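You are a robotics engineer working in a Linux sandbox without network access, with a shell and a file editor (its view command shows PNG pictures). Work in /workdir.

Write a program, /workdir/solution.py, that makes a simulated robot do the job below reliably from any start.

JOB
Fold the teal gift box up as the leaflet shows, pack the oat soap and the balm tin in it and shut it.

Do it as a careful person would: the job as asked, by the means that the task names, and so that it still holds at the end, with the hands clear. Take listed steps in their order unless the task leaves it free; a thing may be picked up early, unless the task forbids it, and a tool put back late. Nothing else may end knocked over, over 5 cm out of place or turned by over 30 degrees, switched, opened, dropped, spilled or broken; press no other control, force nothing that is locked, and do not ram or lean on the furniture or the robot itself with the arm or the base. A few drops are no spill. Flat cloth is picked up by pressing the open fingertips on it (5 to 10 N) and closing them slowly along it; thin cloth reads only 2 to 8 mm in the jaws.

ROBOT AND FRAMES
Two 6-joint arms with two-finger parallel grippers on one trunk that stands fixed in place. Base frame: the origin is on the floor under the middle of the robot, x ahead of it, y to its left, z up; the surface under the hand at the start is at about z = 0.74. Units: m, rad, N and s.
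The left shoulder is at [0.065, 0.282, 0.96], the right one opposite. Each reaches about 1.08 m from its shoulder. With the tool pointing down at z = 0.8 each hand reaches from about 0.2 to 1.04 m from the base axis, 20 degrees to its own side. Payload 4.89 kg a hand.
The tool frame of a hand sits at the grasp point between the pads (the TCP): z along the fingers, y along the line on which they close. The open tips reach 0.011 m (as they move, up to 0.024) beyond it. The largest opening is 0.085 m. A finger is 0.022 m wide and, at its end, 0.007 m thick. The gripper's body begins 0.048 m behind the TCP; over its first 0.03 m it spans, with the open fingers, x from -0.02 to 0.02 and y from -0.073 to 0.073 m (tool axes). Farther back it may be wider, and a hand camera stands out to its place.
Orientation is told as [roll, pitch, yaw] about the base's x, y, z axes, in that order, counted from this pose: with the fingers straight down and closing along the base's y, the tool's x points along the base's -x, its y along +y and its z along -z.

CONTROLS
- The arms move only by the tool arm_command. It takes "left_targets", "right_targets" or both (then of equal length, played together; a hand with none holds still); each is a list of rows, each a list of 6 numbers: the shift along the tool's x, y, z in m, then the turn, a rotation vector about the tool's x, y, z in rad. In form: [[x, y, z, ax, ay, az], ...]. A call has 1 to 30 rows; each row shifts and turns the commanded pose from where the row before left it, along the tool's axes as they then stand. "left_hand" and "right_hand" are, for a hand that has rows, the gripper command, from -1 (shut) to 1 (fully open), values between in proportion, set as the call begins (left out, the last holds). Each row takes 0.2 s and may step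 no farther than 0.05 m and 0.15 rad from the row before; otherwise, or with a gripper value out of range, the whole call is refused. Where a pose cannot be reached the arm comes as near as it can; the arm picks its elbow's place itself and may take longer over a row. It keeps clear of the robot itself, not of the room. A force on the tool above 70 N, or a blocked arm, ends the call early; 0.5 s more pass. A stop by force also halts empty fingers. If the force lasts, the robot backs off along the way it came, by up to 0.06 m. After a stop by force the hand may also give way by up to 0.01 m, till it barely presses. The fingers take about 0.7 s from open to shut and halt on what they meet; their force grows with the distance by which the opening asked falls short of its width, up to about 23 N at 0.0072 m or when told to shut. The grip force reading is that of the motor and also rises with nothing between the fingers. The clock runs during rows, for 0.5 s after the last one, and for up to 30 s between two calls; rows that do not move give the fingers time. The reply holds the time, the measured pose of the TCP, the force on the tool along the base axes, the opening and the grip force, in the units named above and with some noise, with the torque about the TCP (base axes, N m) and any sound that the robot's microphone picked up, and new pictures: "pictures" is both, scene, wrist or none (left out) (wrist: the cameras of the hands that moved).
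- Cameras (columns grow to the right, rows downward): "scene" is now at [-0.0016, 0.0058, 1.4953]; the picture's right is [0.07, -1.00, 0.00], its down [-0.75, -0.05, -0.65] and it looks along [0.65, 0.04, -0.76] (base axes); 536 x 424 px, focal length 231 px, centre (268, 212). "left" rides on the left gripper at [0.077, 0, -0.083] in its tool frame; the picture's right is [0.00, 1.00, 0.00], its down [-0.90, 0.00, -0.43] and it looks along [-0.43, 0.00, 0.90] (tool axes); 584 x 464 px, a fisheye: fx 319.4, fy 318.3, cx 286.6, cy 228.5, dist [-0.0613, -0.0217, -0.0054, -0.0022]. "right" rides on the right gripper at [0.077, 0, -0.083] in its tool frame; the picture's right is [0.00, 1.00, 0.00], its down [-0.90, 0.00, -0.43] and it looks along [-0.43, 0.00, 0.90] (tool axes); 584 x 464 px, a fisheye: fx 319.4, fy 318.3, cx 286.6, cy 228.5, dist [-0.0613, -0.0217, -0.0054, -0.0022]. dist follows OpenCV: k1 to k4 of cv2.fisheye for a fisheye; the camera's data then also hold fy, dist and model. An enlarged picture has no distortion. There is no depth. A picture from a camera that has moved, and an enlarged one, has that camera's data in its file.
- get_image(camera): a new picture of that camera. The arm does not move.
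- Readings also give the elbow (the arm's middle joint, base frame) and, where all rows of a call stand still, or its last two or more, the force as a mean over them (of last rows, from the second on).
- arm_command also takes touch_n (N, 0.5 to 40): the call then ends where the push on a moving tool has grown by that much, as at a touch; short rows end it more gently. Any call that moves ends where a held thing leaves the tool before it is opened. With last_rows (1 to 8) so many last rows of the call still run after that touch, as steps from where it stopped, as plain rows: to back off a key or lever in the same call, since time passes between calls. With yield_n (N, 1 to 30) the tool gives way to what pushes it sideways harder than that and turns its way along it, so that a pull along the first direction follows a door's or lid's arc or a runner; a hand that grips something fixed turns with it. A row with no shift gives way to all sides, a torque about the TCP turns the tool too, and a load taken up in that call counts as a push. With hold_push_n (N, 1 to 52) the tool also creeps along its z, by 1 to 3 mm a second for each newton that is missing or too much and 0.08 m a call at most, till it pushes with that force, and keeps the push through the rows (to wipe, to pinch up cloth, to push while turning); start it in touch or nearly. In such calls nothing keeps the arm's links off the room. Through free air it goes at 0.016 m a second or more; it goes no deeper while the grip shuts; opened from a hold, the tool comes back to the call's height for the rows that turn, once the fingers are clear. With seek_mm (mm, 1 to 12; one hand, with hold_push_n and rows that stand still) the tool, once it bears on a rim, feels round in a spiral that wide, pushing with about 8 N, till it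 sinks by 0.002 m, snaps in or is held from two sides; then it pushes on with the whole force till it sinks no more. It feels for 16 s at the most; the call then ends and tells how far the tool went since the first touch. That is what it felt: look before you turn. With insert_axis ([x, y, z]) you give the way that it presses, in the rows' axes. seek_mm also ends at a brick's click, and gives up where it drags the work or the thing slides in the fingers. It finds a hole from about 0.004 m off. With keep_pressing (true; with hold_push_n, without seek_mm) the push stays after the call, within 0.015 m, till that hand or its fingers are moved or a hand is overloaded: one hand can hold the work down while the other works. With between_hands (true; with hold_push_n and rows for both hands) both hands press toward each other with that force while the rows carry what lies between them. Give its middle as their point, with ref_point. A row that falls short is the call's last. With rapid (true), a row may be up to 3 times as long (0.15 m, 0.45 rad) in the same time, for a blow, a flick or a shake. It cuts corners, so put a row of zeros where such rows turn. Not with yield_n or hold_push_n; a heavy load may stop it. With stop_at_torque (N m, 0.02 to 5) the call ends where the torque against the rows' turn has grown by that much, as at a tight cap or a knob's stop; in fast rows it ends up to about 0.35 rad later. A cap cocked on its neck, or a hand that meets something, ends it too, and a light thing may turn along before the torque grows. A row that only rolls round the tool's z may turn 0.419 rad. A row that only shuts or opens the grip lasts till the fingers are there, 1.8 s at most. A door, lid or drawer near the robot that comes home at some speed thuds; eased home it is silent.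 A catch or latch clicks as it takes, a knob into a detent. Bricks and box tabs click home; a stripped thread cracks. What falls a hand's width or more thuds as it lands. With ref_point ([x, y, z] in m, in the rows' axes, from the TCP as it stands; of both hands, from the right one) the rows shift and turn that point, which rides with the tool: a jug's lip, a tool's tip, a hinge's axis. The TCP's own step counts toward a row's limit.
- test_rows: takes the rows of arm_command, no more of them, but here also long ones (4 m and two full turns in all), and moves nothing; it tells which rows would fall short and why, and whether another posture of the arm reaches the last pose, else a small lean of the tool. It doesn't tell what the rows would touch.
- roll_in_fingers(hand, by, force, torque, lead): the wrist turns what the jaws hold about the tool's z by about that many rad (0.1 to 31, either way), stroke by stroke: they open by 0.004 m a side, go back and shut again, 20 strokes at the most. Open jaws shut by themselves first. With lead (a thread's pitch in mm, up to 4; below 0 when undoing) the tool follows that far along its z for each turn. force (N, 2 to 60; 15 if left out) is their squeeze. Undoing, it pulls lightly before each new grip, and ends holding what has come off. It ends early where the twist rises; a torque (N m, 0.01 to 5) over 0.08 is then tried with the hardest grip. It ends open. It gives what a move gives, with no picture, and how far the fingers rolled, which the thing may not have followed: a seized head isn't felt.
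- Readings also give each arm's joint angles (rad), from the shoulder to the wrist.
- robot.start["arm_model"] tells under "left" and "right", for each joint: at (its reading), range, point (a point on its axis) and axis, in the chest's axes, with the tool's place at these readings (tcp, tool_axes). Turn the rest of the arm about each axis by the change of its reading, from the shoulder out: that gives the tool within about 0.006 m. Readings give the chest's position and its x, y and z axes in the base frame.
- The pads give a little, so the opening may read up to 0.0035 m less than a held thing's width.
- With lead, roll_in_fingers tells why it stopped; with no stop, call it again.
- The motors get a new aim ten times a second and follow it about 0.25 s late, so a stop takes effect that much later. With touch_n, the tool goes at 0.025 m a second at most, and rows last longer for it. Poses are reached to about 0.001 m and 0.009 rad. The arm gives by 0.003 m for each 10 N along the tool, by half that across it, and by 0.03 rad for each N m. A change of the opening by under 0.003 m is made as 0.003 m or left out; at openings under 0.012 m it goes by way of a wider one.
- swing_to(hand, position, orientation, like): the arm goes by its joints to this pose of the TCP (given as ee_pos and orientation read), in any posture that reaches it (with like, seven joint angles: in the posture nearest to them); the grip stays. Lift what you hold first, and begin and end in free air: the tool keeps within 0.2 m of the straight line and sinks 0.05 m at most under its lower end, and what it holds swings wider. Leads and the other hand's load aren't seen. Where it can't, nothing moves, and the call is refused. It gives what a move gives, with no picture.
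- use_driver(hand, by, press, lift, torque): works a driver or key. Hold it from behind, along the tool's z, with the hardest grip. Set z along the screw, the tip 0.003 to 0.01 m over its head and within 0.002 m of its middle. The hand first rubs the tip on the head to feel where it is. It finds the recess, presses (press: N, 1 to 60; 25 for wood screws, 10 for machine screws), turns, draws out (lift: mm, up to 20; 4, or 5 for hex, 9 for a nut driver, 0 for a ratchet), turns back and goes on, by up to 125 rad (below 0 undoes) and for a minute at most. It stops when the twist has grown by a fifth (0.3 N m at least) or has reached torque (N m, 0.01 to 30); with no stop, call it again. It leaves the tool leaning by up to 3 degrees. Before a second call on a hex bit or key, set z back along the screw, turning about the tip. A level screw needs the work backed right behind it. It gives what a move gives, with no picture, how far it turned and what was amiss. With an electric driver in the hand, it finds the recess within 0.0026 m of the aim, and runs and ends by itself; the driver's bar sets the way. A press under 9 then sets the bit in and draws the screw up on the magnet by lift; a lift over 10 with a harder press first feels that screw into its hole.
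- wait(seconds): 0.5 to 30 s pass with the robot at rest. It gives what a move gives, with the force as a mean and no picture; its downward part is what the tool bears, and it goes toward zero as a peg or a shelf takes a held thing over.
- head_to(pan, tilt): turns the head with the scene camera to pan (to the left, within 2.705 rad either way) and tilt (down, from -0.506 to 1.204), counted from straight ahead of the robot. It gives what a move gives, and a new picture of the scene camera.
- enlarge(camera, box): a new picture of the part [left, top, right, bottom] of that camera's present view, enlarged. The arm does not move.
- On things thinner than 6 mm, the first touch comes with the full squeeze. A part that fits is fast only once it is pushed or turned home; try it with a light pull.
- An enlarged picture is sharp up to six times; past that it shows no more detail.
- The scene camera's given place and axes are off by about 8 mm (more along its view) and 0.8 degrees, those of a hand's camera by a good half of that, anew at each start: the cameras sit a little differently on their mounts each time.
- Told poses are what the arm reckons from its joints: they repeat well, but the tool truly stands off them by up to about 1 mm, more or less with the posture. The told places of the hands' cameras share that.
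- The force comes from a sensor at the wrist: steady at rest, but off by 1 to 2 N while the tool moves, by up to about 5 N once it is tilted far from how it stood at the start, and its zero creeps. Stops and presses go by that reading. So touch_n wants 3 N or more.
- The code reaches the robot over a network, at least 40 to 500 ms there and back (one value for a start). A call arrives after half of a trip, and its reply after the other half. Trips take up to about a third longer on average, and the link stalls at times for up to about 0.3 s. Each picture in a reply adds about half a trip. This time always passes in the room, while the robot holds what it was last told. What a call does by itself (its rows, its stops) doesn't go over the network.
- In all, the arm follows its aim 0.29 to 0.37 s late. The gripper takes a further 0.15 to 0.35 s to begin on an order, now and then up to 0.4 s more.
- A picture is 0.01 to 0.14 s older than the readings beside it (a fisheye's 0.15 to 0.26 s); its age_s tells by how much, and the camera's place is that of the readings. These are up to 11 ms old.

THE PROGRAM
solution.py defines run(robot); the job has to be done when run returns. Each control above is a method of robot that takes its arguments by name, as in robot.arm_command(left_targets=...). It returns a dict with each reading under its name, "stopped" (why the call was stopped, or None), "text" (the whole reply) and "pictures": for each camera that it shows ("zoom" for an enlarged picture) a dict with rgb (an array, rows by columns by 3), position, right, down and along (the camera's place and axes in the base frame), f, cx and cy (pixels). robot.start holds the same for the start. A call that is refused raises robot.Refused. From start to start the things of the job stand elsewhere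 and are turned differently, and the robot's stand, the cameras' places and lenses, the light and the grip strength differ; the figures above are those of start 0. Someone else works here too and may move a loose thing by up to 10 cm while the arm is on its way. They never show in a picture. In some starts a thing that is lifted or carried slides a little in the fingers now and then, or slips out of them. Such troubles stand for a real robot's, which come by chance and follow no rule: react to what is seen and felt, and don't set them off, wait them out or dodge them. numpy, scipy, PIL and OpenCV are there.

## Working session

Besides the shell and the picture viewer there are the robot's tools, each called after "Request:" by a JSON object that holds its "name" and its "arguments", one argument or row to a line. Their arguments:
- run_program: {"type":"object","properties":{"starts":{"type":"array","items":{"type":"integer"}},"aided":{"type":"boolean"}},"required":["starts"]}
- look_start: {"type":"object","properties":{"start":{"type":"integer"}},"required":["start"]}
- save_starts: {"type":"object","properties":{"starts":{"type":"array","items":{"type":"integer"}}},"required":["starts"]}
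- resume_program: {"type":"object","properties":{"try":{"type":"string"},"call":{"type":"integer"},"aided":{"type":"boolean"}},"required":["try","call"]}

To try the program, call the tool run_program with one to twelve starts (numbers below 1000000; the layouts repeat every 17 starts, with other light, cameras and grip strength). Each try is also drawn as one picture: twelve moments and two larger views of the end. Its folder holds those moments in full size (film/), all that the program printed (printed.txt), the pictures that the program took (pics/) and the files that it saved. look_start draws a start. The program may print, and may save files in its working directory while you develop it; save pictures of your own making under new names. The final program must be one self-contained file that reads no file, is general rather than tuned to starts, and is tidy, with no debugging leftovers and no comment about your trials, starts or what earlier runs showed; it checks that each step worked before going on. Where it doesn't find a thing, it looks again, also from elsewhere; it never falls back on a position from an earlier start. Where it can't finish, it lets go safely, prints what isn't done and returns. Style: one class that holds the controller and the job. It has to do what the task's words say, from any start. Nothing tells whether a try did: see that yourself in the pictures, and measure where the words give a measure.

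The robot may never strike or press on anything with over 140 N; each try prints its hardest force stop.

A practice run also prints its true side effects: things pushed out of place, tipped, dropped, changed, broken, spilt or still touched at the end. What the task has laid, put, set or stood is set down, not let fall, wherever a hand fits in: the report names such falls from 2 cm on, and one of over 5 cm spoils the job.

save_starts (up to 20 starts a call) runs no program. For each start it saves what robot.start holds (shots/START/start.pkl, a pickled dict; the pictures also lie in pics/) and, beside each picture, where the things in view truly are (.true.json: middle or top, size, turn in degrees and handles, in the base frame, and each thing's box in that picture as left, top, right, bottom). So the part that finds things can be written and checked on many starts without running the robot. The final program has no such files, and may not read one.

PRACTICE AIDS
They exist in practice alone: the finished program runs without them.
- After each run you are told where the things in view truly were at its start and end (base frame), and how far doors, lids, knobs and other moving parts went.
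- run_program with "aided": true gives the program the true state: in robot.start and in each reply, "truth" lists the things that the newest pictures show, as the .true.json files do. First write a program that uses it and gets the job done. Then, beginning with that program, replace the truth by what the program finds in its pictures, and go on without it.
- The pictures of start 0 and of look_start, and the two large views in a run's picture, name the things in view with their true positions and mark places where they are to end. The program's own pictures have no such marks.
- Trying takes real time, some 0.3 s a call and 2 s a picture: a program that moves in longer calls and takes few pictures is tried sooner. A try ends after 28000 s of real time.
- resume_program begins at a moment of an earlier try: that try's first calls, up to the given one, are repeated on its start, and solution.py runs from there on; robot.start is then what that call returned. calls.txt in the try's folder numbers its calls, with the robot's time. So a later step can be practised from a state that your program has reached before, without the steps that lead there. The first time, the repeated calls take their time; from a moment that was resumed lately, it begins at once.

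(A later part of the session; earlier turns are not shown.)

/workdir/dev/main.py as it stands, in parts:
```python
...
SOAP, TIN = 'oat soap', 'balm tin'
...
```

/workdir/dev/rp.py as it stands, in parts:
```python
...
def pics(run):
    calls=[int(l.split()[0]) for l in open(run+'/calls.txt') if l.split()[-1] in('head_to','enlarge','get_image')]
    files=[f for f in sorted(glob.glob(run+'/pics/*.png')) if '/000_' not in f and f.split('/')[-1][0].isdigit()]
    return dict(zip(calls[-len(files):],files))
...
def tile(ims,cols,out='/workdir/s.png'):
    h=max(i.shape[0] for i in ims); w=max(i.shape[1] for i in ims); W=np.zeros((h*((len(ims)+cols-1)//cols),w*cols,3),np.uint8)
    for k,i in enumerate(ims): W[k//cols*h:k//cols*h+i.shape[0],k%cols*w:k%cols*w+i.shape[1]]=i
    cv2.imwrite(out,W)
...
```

Request:
{"name": "run_program", "arguments": {
  "starts": [68,73,70],
  "aided": true
}}

```text
start 68: the program ran to its end; ended at 1021 s after 457 calls; force stops 0; side effects: gift soap was dropped, not set down; oat soap was let fall 7 cm into its place; picture: runs/053_start68/film.png
truly, at the start (base frame, m): teal gift box middle [0.635, 0.048, 0.741], turned -76.0 degrees; oat soap middle [0.715, 0.309, 0.749], turned 82.0 degrees; teal gift box inside top [0.639, 0.049, 0.743], turned -76.0 degrees; balm tin middle [0.594, -0.226, 0.749], turned 32.0 degrees; teal gift box right inner wall middle [0.682, -0.141, 0.741], turned to 0.0 degrees (shut 90.0, open 0.0); teal gift box right front ear middle [0.581, -0.083, 0.741], turned to -0.0 degrees (shut 90.0, open 0.0); teal gift box right wall top middle [0.673, -0.108, 0.741], turned to 0.0 degrees (shut 90.0, open 0.0); teal gift box right outer wall middle [0.665, -0.074, 0.741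], turned to -0.0 degrees (shut 90.0, open 0.0); teal gift box left inner wall middle [0.589, 0.236, 0.741], turned to 0.0 degrees (shut 90.0, open 0.0); teal gift box left wall top middle [0.597, 0.203, 0.741], turned to 0.0 degrees (shut 90.0, open 0.0); teal gift box left outer wall middle [0.606, 0.169, 0.741], turned to -0.0 degrees (shut 90.0, open 0.0); teal gift box left back ear middle [0.69, 0.178, 0.741], turned to 0.0 degrees (shut 90.0, open 0.0); teal gift box right back ear middle [0.744, -0.043, 0.741], turned to 0.0 degrees (shut 90.0, open 0.0); teal gift box front wall middle [0.553, 0.027, 0.741], turned to 0.0 degrees (shut 90.0, open 0.0); teal gift box left lid wing middle [0.775, 0.19, 0.741], turned to 0.0 degrees (shut 90.0, open 0.0); teal gift box left front ear middle [0.527, 0.138, 0.741], turned to -0.0 degrees (shut 90.0, open 0.0)
truly, at the end (base frame, m): teal gift box middle [0.553, 0.003, 0.741], turned -86.0 degrees; oat soap middle [0.56, 0.043, 0.752], turned -1.0 degrees; teal gift box inside top [0.557, 0.003, 0.743], turned -86.0 degrees; balm tin middle [0.565, -0.023, 0.752], turned 35.0 degrees; teal gift box left wall top middle [0.547, 0.093, 0.805], turned to 81.7 degrees (shut 90.0, open 0.0); teal gift box right wall top middle [0.559, -0.087, 0.805], turned to 80.4 degrees (shut 90.0, open 0.0); teal gift box left outer wall middle [0.547, 0.096, 0.773], turned to 89.6 degrees (shut 90.0, open 0.0); teal gift box right front ear middle [0.529, -0.089, 0.772], turned to 89.5 degrees (shut 90.0, open 0.0); teal gift box left inner wall middle [0.547, 0.089, 0.775], turned to 97.6 degrees (shut 90.0, open 0.0); teal gift box left lid wing middle [0.549, 0.085, 0.779], turned to 90.4 degrees (shut 90.0, open 0.0); teal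 gift box right outer wall middle [0.559, -0.09, 0.773], turned to 89.6 degrees (shut 90.0, open 0.0); teal gift box right inner wall middle [0.559, -0.083, 0.775], turned to 98.8 degrees (shut 90.0, open 0.0); teal gift box right lid wing middle [0.56, -0.079, 0.779], turned to 89.1 degrees (shut 90.0, open 0.0); teal gift box lid middle [0.553, 0.003, 0.803], turned to 91.0 degrees (shut 90.0, open 0.0); teal gift box front wall middle [0.499, -0.001, 0.773], turned to 89.2 degrees (shut 90.0, open 0.0); teal gift box tuck flap middle [0.502, -0.001, 0.773], turned to 88.6 degrees (shut 90.0, open 0.0)
truly, parts that move: teal gift box right inner wall turns from 90 (shut) to 0 (open) degrees: 0 at the start, 0 to 101 on the way, 98.8 at the end; teal gift box right front ear turns from 90 (shut) to 0 (open) degrees: -0 at the start, -21.9 to 149.4 on the way, 89.5 at the end; teal gift box right wall top turns from 90 (shut) to 0 (open) degrees: 0 at the start, -0.1 to 99.5 on the way, 80.4 at the end; teal gift box right outer wall turns from 90 (shut) to 0 (open) degrees: -0 at the start, -0 to 90.4 on the way, 89.6 at the end; teal gift box left inner wall turns from 90 (shut) to 0 (open) degrees: 0 at the start, 0 to 105.3 on the way, 97.6 at the end; teal gift box left wall top turns from 90 (shut) to 0 (open) degrees: 0 at the start, -0.1 to 98.5 on the way, 81.7 at the end; teal gift box left outer wall turns from 90 (shut) to 0 (open) degrees: -0 at the start, -0.4 to 90.4 on the way, 89.6 at the end; teal gift box left back ear turns from 90 (shut) to 0 (open) degrees: 0 at the start, -25.7 to 142.7 on the way, 89.5 at the end
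Trying again: injected
Trying again: injected
Trying again: injected drop
Trying again: injected
The box is folded, packed and shut.

start 73: the program ran to its end; ended at 1285 s after 621 calls; force stops 0; side effects: gift balm was dropped, not set down; balm tin was let fall 6 cm into its place; picture: runs/053_start73/film.png
truly, at the start (base frame, m): teal gift box middle [0.708, 0.06, 0.741], turned -96.0 degrees; oat soap middle [0.799, 0.409, 0.749], turned -53.0 degrees; teal gift box inside top [0.712, 0.06, 0.743], turned -96.0 degrees; balm tin middle [0.663, -0.238, 0.749], turned -10.0 degrees; teal gift box left inner wall middle [0.728, 0.253, 0.741], turned to 0.0 degrees (shut 90.0, open 0.0); teal gift box left front ear middle [0.636, 0.182, 0.741], turned to -0.0 degrees (shut 90.0, open 0.0); teal gift box left wall top middle [0.724, 0.219, 0.741], turned to 0.0 degrees (shut 90.0, open 0.0); teal gift box left outer wall middle [0.721, 0.184, 0.741], turned to -0.0 degrees (shut 90.0, open 0.0); teal gift box right inner wall middle [0.688, -0.133, 0.741], turned to 0.0 degrees (shut 90.0, open 0.0); teal gift box right wall top middle [0.692, -0.099, 0.741], turned to 0.0 degrees (shut 90.0, open 0.0); teal gift box right front ear middle [0.613, -0.045, 0.741], turned to -0.0 degrees (shut 90.0, open 0.0); teal gift box right outer wall middle [0.695, -0.064, 0.741], turned to -0.0 degrees (shut 90.0, open 0.0); teal gift box left back ear middle [0.803, 0.165, 0.741], turned to 0.0 degrees (shut 90.0, open 0.0); teal gift box front wall middle [0.623, 0.069, 0.741], turned to 0.0 degrees (shut 90.0, open 0.0); teal gift box right back ear middle [0.78, -0.062, 0.741], turned to 0.0 degrees (shut 90.0, open 0.0); teal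 gift box back wall middle [0.793, 0.051, 0.741], turned to -0.0 degrees (shut 90.0, open 0.0)
truly, at the end (base frame, m): teal gift box middle [0.608, 0.009, 0.741], turned -88.0 degrees; oat soap middle [0.609, 0.05, 0.752], turned -1.0 degrees; teal gift box inside top [0.612, 0.009, 0.743], turned -88.0 degrees; balm tin middle [0.587, -0.156, 0.749], turned -8.0 degrees; teal gift box left lid wing middle [0.657, 0.116, 0.857], turned to 1.4 degrees (shut 90.0, open 0.0); teal gift box left wall top middle [0.604, 0.099, 0.805], turned to 81.0 degrees (shut 90.0, open 0.0); teal gift box right lid wing middle [0.666, -0.094, 0.857], turned to 1.2 degrees (shut 90.0, open 0.0); teal gift box left outer wall middle [0.604, 0.102, 0.773], turned to 89.6 degrees (shut 90.0, open 0.0); teal gift box right wall top middle [0.612, -0.081, 0.805], turned to 81.2 degrees (shut 90.0, open 0.0); teal gift box left inner wall middle [0.604, 0.095, 0.775], turned to 98.3 degrees (shut 90.0, open 0.0); teal gift box right front ear middle [0.581, -0.083, 0.772], turned to 89.5 degrees (shut 90.0, open 0.0); teal gift box right outer wall middle [0.612, -0.085, 0.773], turned to 89.6 degrees (shut 90.0, open 0.0); teal gift box right inner wall middle [0.612, -0.078, 0.775], turned to 98.1 degrees (shut 90.0, open 0.0); teal gift box tuck flap middle [0.662, 0.011, 0.937], turned to 0.0 degrees (shut 90.0, open 0.0); teal gift box lid middle [0.662, 0.011, 0.857], turned to 0.6 degrees (shut 90.0, open 0.0); teal gift box front wall middle [0.554, 0.006, 0.773], turned to 89.5 degrees (shut 90.0, open 0.0)
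truly, parts that move: teal gift box left inner wall turns from 90 (shut) to 0 (open) degrees: 0 at the start, 0 to 103.6 on the way, 98.3 at the end; teal gift box left front ear turns from 90 (shut) to 0 (open) degrees: -0 at the start, -19.9 to 146.8 on the way, 89.5 at the end; teal gift box left wall top turns from 90 (shut) to 0 (open) degrees: 0 at the start, -0.1 to 98.8 on the way, 81 at the end; teal gift box left outer wall turns from 90 (shut) to 0 (open) degrees: -0 at the start, -0 to 90.5 on the way, 89.6 at the end; teal gift box right inner wall turns from 90 (shut) to 0 (open) degrees: 0 at the start, 0 to 104.1 on the way, 98.1 at the end; teal gift box right wall top turns from 90 (shut) to 0 (open) degrees: 0 at the start, -0.1 to 99.5 on the way, 81.2 at the end; teal gift box right front ear turns from 90 (shut) to 0 (open) degrees: -0 at the start, -19.9 to 147.1 on the way, 89.5 at the end; teal gift box right outer wall turns from 90 (shut) to 0 (open) degrees: -0 at the start, -0.4 to 90.4 on the way, 89.6 at the end
Trying again: injected
Trying again: injected drop
Trying again: the balm tin could not be gripped
Trying again: the balm tin could not be gripped
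Trying again: the balm tin could not be gripped
Stopped, as packing the balm tin failed. Not done: packing, shutting the lid.

start 70: the program ran to its end; ended at 897 s after 431 calls; force stops 0; side effects: gift balm was dropped, not set down; balm tin was let fall 7 cm into its place; picture: runs/053_start70/film.png
truly, at the start (base frame, m): teal gift box middle [0.751, -0.061, 0.741], turned -58.0 degrees; oat soap middle [0.823, 0.315, 0.749], turned 169.0 degrees; teal gift box inside top [0.754, -0.059, 0.743], turned -58.0 degrees; balm tin middle [0.784, -0.42, 0.749], turned -17.0 degrees; teal gift box left inner wall middle [0.647, 0.102, 0.741], turned to 0.0 degrees (shut 90.0, open 0.0); teal gift box left wall top middle [0.665, 0.074, 0.741], turned to 0.0 degrees (shut 90.0, open 0.0); teal gift box left outer wall middle [0.684, 0.044, 0.741], turned to -0.0 degrees (shut 90.0, open 0.0); teal gift box left back ear middle [0.761, 0.08, 0.741], turned to 0.0 degrees (shut 90.0, open 0.0); teal gift box left front ear middle [0.619, -0.011, 0.741], turned to -0.0 degrees (shut 90.0, open 0.0); teal gift box right front ear middle [0.741, -0.202, 0.741], turned to -0.0 degrees (shut 90.0, open 0.0); teal gift box left lid wing middle [0.837, 0.118, 0.741], turned to 0.0 degrees (shut 90.0, open 0.0); teal gift box right inner wall middle [0.855, -0.225, 0.741], turned to 0.0 degrees (shut 90.0, open 0.0); teal gift box right wall top middle [0.837, -0.196, 0.741], turned to 0.0 degrees (shut 90.0, open 0.0); teal gift box right outer wall middle [0.818, -0.167, 0.741], turned to -0.0 degrees (shut 90.0, open 0.0); teal gift box front wall middle [0.679, -0.107, 0.741], turned to 0.0 degrees (shut 90.0, open 0.0); teal gift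 box back wall middle [0.823, -0.015, 0.741], turned to -0.0 degrees (shut 90.0, open 0.0)
truly, at the end (base frame, m): teal gift box middle [0.666, 0.0, 0.741], turned -90.0 degrees; oat soap middle [0.675, 0.042, 0.752], turned 175.0 degrees; teal gift box inside top [0.67, 0.0, 0.743], turned -90.0 degrees; balm tin middle [0.654, -0.023, 0.752], turned -13.0 degrees; teal gift box right wall top middle [0.666, -0.09, 0.805], turned to 81.6 degrees (shut 90.0, open 0.0); teal gift box left wall top middle [0.666, 0.091, 0.805], turned to 80.7 degrees (shut 90.0, open 0.0); teal gift box right front ear middle [0.635, -0.09, 0.772], turned to 89.5 degrees (shut 90.0, open 0.0); teal gift box left front ear middle [0.635, 0.091, 0.772], turned to 89.5 degrees (shut 90.0, open 0.0); teal gift box right outer wall middle [0.666, -0.093, 0.773], turned to 89.6 degrees (shut 90.0, open 0.0); teal gift box left outer wall middle [0.666, 0.094, 0.773], turned to 89.6 degrees (shut 90.0, open 0.0); teal gift box right inner wall middle [0.666, -0.086, 0.775], turned to 97.7 degrees (shut 90.0, open 0.0); teal gift box left inner wall middle [0.666, 0.087, 0.775], turned to 98.5 degrees (shut 90.0, open 0.0); teal gift box right lid wing middle [0.667, -0.082, 0.779], turned to 89.1 degrees (shut 90.0, open 0.0); teal gift box left lid wing middle [0.667, 0.083, 0.779], turned to 89.3 degrees (shut 90.0, open 0.0); teal gift box right back ear middle [0.695, -0.09, 0.771], turned to 89.5 degrees (shut 90.0, open 0.0); teal gift box lid middle [0.666, 0.0, 0.803], turned to 90.9 degrees (shut 90.0, open 0.0)
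truly, parts that move: teal gift box left inner wall turns from 90 (shut) to 0 (open) degrees: 0 at the start, 0 to 100.1 on the way, 98.5 at the end; teal gift box left wall top turns from 90 (shut) to 0 (open) degrees: 0 at the start, -0.1 to 97 on the way, 80.7 at the end; teal gift box left outer wall turns from 90 (shut) to 0 (open) degrees: -0 at the start, -0.4 to 90.4 on the way, 89.6 at the end; teal gift box left back ear turns from 90 (shut) to 0 (open) degrees: 0 at the start, -22.7 to 143.4 on the way, 89.5 at the end; teal gift box left front ear turns from 90 (shut) to 0 (open) degrees: -0 at the start, -18 to 146.6 on the way, 89.5 at the end; teal gift box right front ear turns from 90 (shut) to 0 (open) degrees: -0 at the start, -18 to 147.5 on the way, 89.5 at the end; teal gift box left lid wing turns from 90 (shut) to 0 (open) degrees: 0 at the start, 0 to 151 on the way, 89.3 at the end; teal gift box right inner wall turns from 90 (shut) to 0 (open) degrees: 0 at the start, 0 to 99.3 on the way, 97.7 at the end
Trying again: injected
Trying again: the box has moved
Trying again: injected drop
Trying again: the box has moved
Trying again: the box has moved
The box is folded, packed and shut.
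```

```bash
cd /workdir/dev; awk -F'[[ ]' '$2>=343' ../runs/053_start73/log.txt | grep -E "SPOT|take:|TROUBLE" | cut -c1-120 | head -16; python3 - <<'EOF'
from rp import *
run='/workdir/runs/053_start73'; P=pics(run)
L=[json.loads(l) for l in open(run+'/data.jsonl')]
S=[d for d in L if d['kind']=='spot' and d['item']==TIN and d['camera']=='right' and d['n']>350]
tile([cv2.imread(P[d['n']]) for d in S[:2]],2); print([d['n'] for d in S[:2]])
EOF
```

```text
[344 817s] SPOT balm tin left 0.00 - 
[348 824s] SPOT balm tin right 0.94 (585,-155,0) err (-2.1,0.6) 8
[350 829s] take:688 R (161,-39,118) err (-0.1,-1.1,0.4) F (0,-1,-1) w81.9 
[352 830s] SPOT balm tin right 0.92 (589,-154,0) err (1.9,1.6) 8
[353 832s] take:693 R (161,-34,68) err (0.7,0.0,0.2) F (-0,-1,-1) w81.9 
[354 835s] take:694 R (161,-33,37) err (0.6,0.9,9.6) F (1,-1,1) w82.5 stopped in row 1 (right hand): the force on the to
[355 837s] take:699 R (161,-33,37) err (-0.1,-0.1,0.2) F (1,-0,2) w81.9 
[356 839s] take:700 R (160,-35,117) err (-0.5,-1.2,-0.5) F (-0,-1,-1) w81.9 
[357 842s] take:701 R (314,-68,201) err (-1.3,-0.1,0.7) F (-0,-1,0) w81.9 
[360 845s] SPOT balm tin left 0.00 - 
[364 852s] SPOT balm tin right 0.94 (585,-155,0) err (-2.1,0.6) 8
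[366 857s] take:688 R (161,-37,118) err (0.1,0.9,0.6) F (0,-0,-1) w81.9 
[368 858s] SPOT balm tin right 0.92 (590,-155,0) err (2.9,0.6) 8
[369 860s] take:693 R (162,-33,67) err (0.1,0.1,-0.6) F (-0,-1,-0) w81.9 
[370 863s] take:694 R (161,-33,37) err (-0.4,0.2,9.2) F (0,-1,0) w81.9 stopped in row 1 (right hand): the force on the t
[371 865s] take:699 R (161,-33,37) err (0.1,-0.0,0.2) F (0,-1,0) w81.9 
[352, 364]
```

View /workdir/s.png

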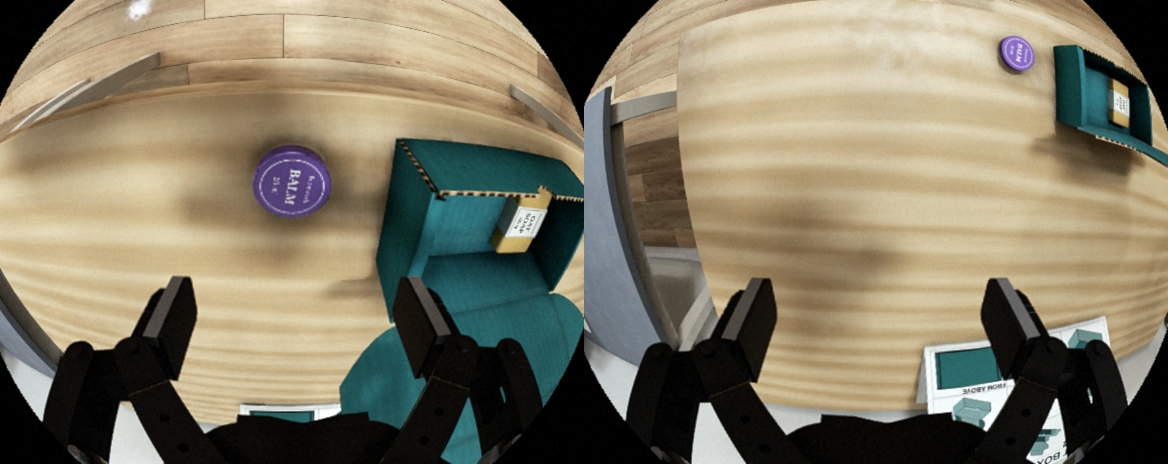

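```bash
cd /workdir/dev; wc -l main.py; sed -n 1,420p main.py
```

```text
1207 main.py
"""Folds the teal gift box, packs the oat soap and the balm tin in it and shuts it.

Lengths are in mm and angles in degrees. A place is (x, y, yaw) on the table, in the base frame.
The box frame has X to the right, Y toward the lid and Z up from the table; the table frame
has its origin on the near edge. Hand poses are written for the right hand and mirrored for the left.
"""
import re
from contextlib import suppress
from itertools import product

import cv2
import numpy as np
from scipy.optimize import least_squares
from scipy.spatial.transform import Rotation

X, Y, Z = np.eye(3)
RIGHT, LEFT = 1, -1
HAND = {RIGHT: 'right', LEFT: 'left'}
DOWN = np.diag([-1.0, 1.0, -1.0])
CARD = 3.0
BALANCE = np.array([0.0, 53.0, 0.0])  # the flat blank's centre, in the box frame
BLANK_RADIUS = 245
PRESS_SPOTS = [(side * x, y, 0) for side in HAND for x, y in ((50, -25), (125, 0), (185, 0), (45, 160), (30, 240))]
WORK_PLACE = np.array([0.0, 75.0, 0.0])  # of the box while it is folded, in the table frame
ARM_BASE, ARM_REACH = (60, -420), 880
EAR_FOLDED = 68
SOAP, TIN = 'oat soap', 'balm tin'
ITEM_WIDTH = {SOAP: 46, TIN: 48}
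ITEM_HEIGHT = 19
SOAP_LENGTH, LABEL_LENGTH = 74, 33


class Trouble(Exception):
    """A move went wrong; the step may be tried again."""


class Unfinished(Exception):
    """The job cannot go on."""


def vec(*values):
    return np.array(values, float)


def cos_sin(angle):
    return np.cos(np.radians(angle)), np.sin(np.radians(angle))


def turn(axis, angle):
    return Rotation.from_rotvec(np.radians(angle) * axis).as_matrix()


def wrap(angle, period=360):
    return (angle + period / 2) % period - period / 2


def within(place, inner):
    """The place that `inner` names in the frame of `place`."""
    return place + turn(Z, place[2]) @ inner


def relative(place, other):
    """`other` as seen from the frame of `place`."""
    x, y, yaw = turn(Z, -place[2]) @ (other - place)
    return vec(x, y, wrap(yaw))


def gap_to_path(point, corners):
    gaps = []
    for a, b in zip(corners, corners[1:]):
        share = np.clip((point - a) @ (b - a) / ((b - a) @ (b - a) + 1e-9), 0, 1)
        gaps.append(np.linalg.norm(point - a - share * (b - a)))
    return min(gaps)


# The blank

def box_panels():
    """name: (parent, a point on its crease, the crease's axis, its outline), all in the flat blank."""
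    def whole(half):
        return half + [(-x, y) for x, y in half[::-1]]

    panels = {
        'base': (None, (0, 0), X, whole([(93, -54), (93, 54)])),
        'front wall': ('base', (0, -54), -X, whole([(90, -116.7), (90, -54)])),
        'back wall': ('base', (0, 54), X, whole([(90, 54), (90, 117)])),
        'lid': ('back wall', (0, 117), X, whole([(82, 117), (82, 221.5)])),
        'flap': ('lid', (0, 221.5), X, whole([(77.6, 221.5), (77.6, 260), (71, 275), (60, 279)])),
    }
    ear = [(90, 57), (135, 57), (139.3, 61), (139.3, 99.5), (114.5, 113.2), (90, 114.5)]
    wing = [(82, 120), (97, 123.5), (112, 133), (127, 150), (136, 169), (136, 197), (82, 216)]
    for side, hand in HAND.items():
        for name, parent, outline in (
                ('front ear', 'front wall', [(x, -y) for x, y in ear[::-1]]),
                ('back ear', 'back wall', ear),
                ('outer wall', 'base', [(93.3, -55.3), (156.3, -55.3), (156.3, 55.3), (93.3, 55.3)]),
                ('wall top', f'{hand} outer wall', [(156.3, -51.2), (163, -51.2), (163, 51.2), (156.3, 51.2)]),
                ('inner wall', f'{hand} wall top', [(163, -51), (224, -48.2), (224, 48.2), (163, 51)]),
                ('wing', 'lid', wing)):
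            corners = [(side * x, y) for x, y in outline[::side]]
            panels[f'{hand} {name}'] = (parent, (side * outline[0][0], 0), -side * Y, corners)
    return panels


PANELS = box_panels()


def panel_borders():
    """For each panel the lines (nx, ny, d) of its borders: a point is inside where all nx x + ny y < d."""
    lines = np.zeros((len(PANELS), 8, 3))
    lines[..., 2] = 1
    for index, (*_, outline) in enumerate(PANELS.values()):
        corners = np.array(outline, float)
        sides = np.roll(corners, -1, 0) - corners
        normals = sides[:, ::-1] * (1, -1) / np.linalg.norm(sides, axis=1, keepdims=True)
        lines[index, :len(corners)] = np.c_[normals, (normals * corners).sum(1)]
    return lines


BORDERS = panel_borders()


def outline_samples():
    """Points along all borders: their panel, place, outward normal, and crease (-1 on a cut edge)."""
    samples = []
    for index, (name, (*_, outline)) in enumerate(PANELS.items()):
        corners = np.array(outline, float)
        for a, b, line in zip(corners, np.roll(corners, -1, 0), BORDERS[index]):
            count = int(np.linalg.norm(b - a) / 4)
            for share in (np.arange(count) + .5) / max(count, 1):
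                point = a + share * (b - a)
                beyond = (BORDERS[..., :2] @ (point + line[:2]) < BORDERS[..., 2]).all(1)
                crease = max(index, beyond.argmax()) if beyond.any() else -1
                if crease == index and name in ('front wall', 'back wall'):
                    point = point - line[:2] * CARD / 2  # these walls stand on the base's edge
                samples.append((index, (*point, 0), (*line[:2], 0), crease))
    return [np.array(column) for column in zip(*samples)]


SAMPLE_PANEL, SAMPLE_POINT, SAMPLE_OUT, SAMPLE_CREASE = outline_samples()


def panel_frames(folds):
    """Rotations and shifts that take each panel from the flat blank to the box frame."""
    frames = {None: (np.eye(3), Z * CARD / 2)}
    for name, (parent, point, axis, _) in PANELS.items():
        rotation, shift = frames[parent]
        if folds[name]:
            fold, pivot = turn(axis, folds[name]), vec(*point, 0)
            rotation, shift = rotation @ fold, shift + rotation @ (pivot - fold @ pivot)
        frames[name] = rotation, shift
    return [np.array(column) for column in zip(*(frames[name] for name in PANELS))]


# Hand poses: each is (place of the TCP, tool axes)

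def tool(camera, lean=0, toward=0):
    """Fingers down with the camera at this bearing, then the wrist leant toward another bearing."""
    c, s = cos_sin(toward)
    return turn(vec(-s, c, 0), lean) @ turn(Z, camera - 180) @ DOWN


def tip_reach(width):
    """How far the fingertips stand beyond the TCP at this opening."""
    return np.sqrt(57 ** 2 - (width / 2 - 5.5) ** 2) - 32.7


def at_tip(point, axes, width=0):
    return vec(*point) - axes[:, 2] * tip_reach(width), axes


def at_pad(point, axes, width, out, depth=0):
    """The pad of the finger that lies toward `out` is at the point, `depth` behind its tip."""
    finger = np.sign(axes[:, 1] @ out)
    return vec(*point) - axes @ vec(0, finger * width / 2, tip_reach(width) - depth), axes


def touching(point, axes, normal, lowest=None):
    """The shut fingertips rest with their foremost corner on a face; `lowest` is their least height."""
    corners = np.array([(a * x, b * y, z) for x, y, z in ((11, 7, 0), (7.5, 13, -7))
                        for a in (1, -1) for b in (1, -1)]) @ axes.T
    heights = corners @ normal
    weights = np.exp((heights.min() - heights) / 1.5)
    contact = weights @ corners / weights.sum()
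    tip = vec(*point) - contact + normal * (contact @ normal - heights.min())
    if lowest is not None:
        tip[2] = lowest - corners[:, 2].min()
    return at_tip(tip, axes)


def shifted(pose, x=0, y=0, z=0):
    return pose[0] + (x, y, z), pose[1]


def drawn_back(pose, distance):
    return pose[0] - pose[1][:, 2] * distance, pose[1]


def mirrored(pose):
    return pose[0] * (-1, 1, 1), np.diag([-1.0, 1, 1]) @ pose[1] @ np.diag([1.0, -1, 1])


def stations_along(poses, step, spin):
    """The poses, with as many between them as keep each step and turn within the limits."""
    stations = poses[:1]
    for (point, axes), (goal, goal_axes) in zip(poses, poses[1:]):
        twist = Rotation.from_matrix(axes.T @ goal_axes).as_rotvec()
        count = int(max(np.linalg.norm(goal - point) / step, np.degrees(np.linalg.norm(twist)) / spin) - 1e-6) + 1
        stations += [(point + (goal - point) * share, axes @ Rotation.from_rotvec(twist * share).as_matrix())
                     for share in np.arange(1, count + 1) / count]
    return stations


def rows_along(stations):
    return [np.r_[axes.T @ (goal - point) / 1000, Rotation.from_matrix(axes.T @ goal_axes).as_rotvec()].tolist()
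            for (point, axes), (goal, goal_axes) in zip(stations, stations[1:])]


def on_wall(x, y, out, radius, angle):
    """A point on the outer face of a wall that is creased at (x, y) and lay flat toward `out`."""
    c, s = cos_sin(angle)
    return vec(x, y, CARD / 2) + radius * (c * out + s * Z) + CARD / 2 * (s * out - c * Z)


def flap_crease(x, lid):
    c, s = cos_sin(lid)
    return vec(x, 54 - 104.5 * s, 64.5 + 104.5 * c)


class GiftBoxJob:
    def __init__(self, robot):
        self.robot = robot
        self.reading = robot.start
        self.aim = {side: self.measured(side) for side in HAND}
        self.scene = robot.start['pictures']['scene']
        self.camera_error = {name: np.zeros(6) for name in ('scene', 'left', 'right')}
        self.clicks = 0
        self.lid_home = False
        self.height = 740.0
        self.table = vec(450, 0, -90)
        self.box = None
        self.folds = dict.fromkeys(PANELS, 0.0)
        self.items = {}
        self.parked = set()
        self.pinching = None
        self.carrying = None

    # Moving

    def call(self, control, **arguments):
        reply = getattr(self.robot, control)(**arguments)
        if 'left_ee_pos' in reply:
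            self.reading = reply
        self.clicks += str(reply.get('heard', '')).count('click')
        return reply

    def wait(self, seconds):
        self.call('wait', seconds=seconds)

    def measured(self, side):
        axes = Rotation.from_euler('xyz', self.reading[f'{HAND[side]}_orientation']).as_matrix() @ DOWN
        return vec(*self.reading[f'{HAND[side]}_ee_pos']) * 1000, axes

    def opening(self, side):
        return self.reading[f'{HAND[side]}_grip_width'] * 1000

    def to_base(self, side, pose, frame):
        point, axes = pose if side == RIGHT else mirrored(pose)
        yaw = turn(Z, frame[2])
        return vec(*frame[:2], self.height) + yaw @ point, yaw @ axes

    def to_frame(self, side, pose, frame):
        yaw = turn(Z, -frame[2])
        pose = yaw @ (pose[0] - vec(*frame[:2], self.height)), yaw @ pose[1]
        return pose if side == RIGHT else mirrored(pose)

    def drive(self, paths, width=None, step=40, spin=7.5, **options):
        """Drives hands through base-frame poses, listed by side; returns whether a touch ended the move."""
        self.aim.update({side: self.measured(side) for side in self.parked})
        self.parked -= set(paths)
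        ahead = {side: stations_along([self.aim[side], *poses], step, spin)[1:] for side, poses in paths.items()}
        while count := min(max(map(len, ahead.values())), 30):
            for side, stations in ahead.items():
                stretch = ([self.aim[side]] + stations + paths[side][-1:] * count)[:count + 1]
                self.aim[side] = stretch[-1]
                options[f'{HAND[side]}_targets'] = rows_along(stretch)
                if width is not None:
                    options[f'{HAND[side]}_hand'] = width / 42.5 - 1
            stopped = self.call('arm_command', **options)['stopped']
            if stopped or any(np.linalg.norm(self.measured(side)[0] - self.aim[side][0]) > 16 for side in paths):
                self.aim.update({side: self.measured(side) for side in paths})
                # Card that slides off a finger is reported like a lost load; with nothing held, the move goes on.
                slid_off = re.search(r'row (\d+).*left the tool', stopped or '')
                if slid_off and not set(paths) & {self.carrying, self.pinching}:
                    rest = {side: stations[int(slid_off[1]) - 1:] or paths[side][-1:] for side, stations in ahead.items()}
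                    return self.drive(rest, width, step, spin, **options)
                if stopped and not slid_off and 'touch_n' in options:
                    return True
                raise Trouble(f'a hand fell short: {stopped or "out of reach"}')
            ahead = {side: stations[count:] for side, stations in ahead.items()}
        return False

    def go(self, side, poses, **options):
        return self.drive({side: poses}, **options)

    def move(self, side, *poses, frame=None, **options):
        """Drives a hand through poses given in the box frame, or in another one."""
        frame = self.box if frame is None else frame
        return self.go(side, [self.to_base(side, pose, frame) for pose in poses], **options)

    def settle(self, *sides):
        """Lets hands come to rest in free air and reckons their further moves from where they then are."""
        self.wait(.5)
        self.aim.update({side: self.measured(side) for side in sides})

    def approach(self, side, *poses, **options):
        self.move(side, *poses, **options)
        self.settle(side)

    def here(self, side):
        return self.to_frame(side, self.aim[side], self.box)

    def grip(self, side, width):
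        self.go(side, [self.aim[side]] * 4, width=width)

    def rest(self, side):
        """A hand's pose beside the work, out of the scene camera's way."""
        return self.to_base(side, (vec(310, 30, 200), tool(-60)), self.table)

    def park(self, side, *by_way_of):
        if side not in self.parked:
            self.go(side, [self.to_base(side, pose, self.box) for pose in by_way_of] + [self.rest(side)])
            self.parked.add(side)

    def withdraw(self):
        """Sets down what is carried, lets go, and takes both hands clear."""
        for side in sorted(set(HAND) - self.parked, key=lambda side: side == self.pinching):
            if side == self.carrying and self.opening(side) > 30:
                self.go(side, [shifted(self.aim[side], z=self.height + 18 - self.aim[side][0][2])], touch_n=4)
            if side in (self.carrying, self.pinching):
                self.carrying = self.pinching = None
            self.go(side, [self.measured(side)] * 4, width=min(self.opening(side) + 12, 85))
            clear = drawn_back(self.aim[side], 70)
            with suppress(Trouble):
                self.go(side, [clear, shifted(clear, z=max(0, self.height + 200 - clear[0][2]))], step=20)
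            self.park(side)

    # Seeing

    def picture(self, camera, reply):
        shot = dict(reply['pictures'].get('zoom') or reply['pictures'][camera], camera=camera)
        shot['eye'] = vec(*shot['position']) * 1000
        shot['axes'] = np.array([shot['right'], shot['down'], shot['along']], float).T
        red, green, blue = cv2.split(cv2.GaussianBlur(shot['rgb'].astype(np.float32), (0, 0), .7))
        total = red + green + blue + 30
        teal = (np.minimum(green, blue) - red) / total
        warmth = (red - blue) / total
        dark = total < .3 * np.percentile(total, 75)
        shot['edges'] = cv2.merge([teal, red, np.log(green + 6)])
        shot['box'] = (teal > .12).astype(np.float32) - (warmth > .07)
        shot[TIN] = np.maximum((np.minimum(red, blue) - green + (blue - green) / 4) / total, 0)
        other = dark | (teal > .02) | (cv2.dilate(shot[TIN], np.ones((5, 5))) > .05)
        shot[SOAP] = np.where(other, 0, warmth - np.median(warmth[warmth > .05])).astype(np.float32)
        return shot

    def hand_view(self, side):
        self.settle(side)
        return self.picture(HAND[side], self.call('get_image', camera=HAND[side]))

    def scene_view(self, points):
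        """An enlarged scene picture that just holds the given points."""
        lens = dict(self.scene, camera='scene', eye=vec(*self.scene['position']) * 1000,
                    axes=np.array([self.scene[axis] for axis in ('right', 'down', 'along')], float).T)
        pixels = self.project(lens, points)
        size = vec(*self.scene['rgb'].shape[1::-1])
        half = size * min(max(np.ptp(pixels, axis=0) / size), .98) / 2
        centre = np.clip((pixels.min(0) + pixels.max(0)) / 2, half, size - half)
        window = np.r_[centre - half, centre + half].round().astype(int).tolist()
        return self.picture('scene', self.call('enlarge', camera='scene', box=window))

    def project(self, shot, points):
        error = self.camera_error[shot['camera']]
        local = ((points - shot['eye']) @ shot['axes'] - error[:3]) @ turn(error[3:], 1)
        if shot.get('model') == 'fisheye':
            radius = np.hypot(local[..., 0], local[..., 1]) + 1e-9
            angle = np.arctan2(radius, local[..., 2])
            scale = angle * np.polyval([*shot['dist'][::-1], 1], np.minimum(angle, 1.2) ** 2) / radius
        else:
            scale = 1 / np.maximum(local[..., 2], 1)
        return local[..., :2] * scale[..., None] * (shot['f'], shot.get('fy', shot['f'])) + (shot['cx'], shot['cy'])

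    def best_match(self, shot, layer, level, centre, reach, cell, yaws, draw):
        """Slides a drawn pattern over the picture, seen from above at a level; returns (score, place).

        draw(place) lists (value, corners) of convex solids, the later ones drawn over the earlier.
        """
        def cells(corners):
            """Where the corners appear on the level plane, in cells from the centre."""
            rays = corners - shot['eye']
            seen = shot['eye'] + rays * (self.height + level - shot['eye'][2]) / np.minimum(rays[:, 2:], -1)
            return (seen[:, :2] - centre) / cell

        drawings = [[(value, cells(corners)) for value, corners in draw(vec(*centre, yaw))] for yaw in yaws]
        half = int(max(np.abs(corners).max() for drawing in drawings for _, corners in drawing)) + 7
        slack = int(reach / cell)
        offsets = np.arange(-half - slack, half + slack + 1) * cell
        xs, ys = np.meshgrid(centre[0] + offsets, centre[1] + offsets)
        grid = np.dstack([xs, ys, np.full(xs.shape, self.height + level)])
        view = cv2.remap(shot[layer], self.project(shot, grid).astype(np.float32), None, cv2.INTER_LINEAR)
        if layer != 'box':
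            view *= (grid - self.placed(self.table, 0 * Z)) @ turn(Z, self.table[2]) @ Y > 0  # leaves out the floor
        best = -np.inf, None
        for yaw, drawing in zip(yaws, drawings):
            pattern = np.zeros((2 * half + 1,) * 2, np.float32)
            for value, corners in drawing:
                cv2.fillConvexPoly(pattern, cv2.convexHull(np.int32((corners + half) * 16)), value, shift=4)
            energy = (pattern ** 2).sum()
            scores = cv2.matchTemplate(view, pattern, cv2.TM_CCORR) / energy
            if layer != 'box':
                near = cv2.dilate(np.float32(pattern != 0), None, iterations=int(6 / cell))
```

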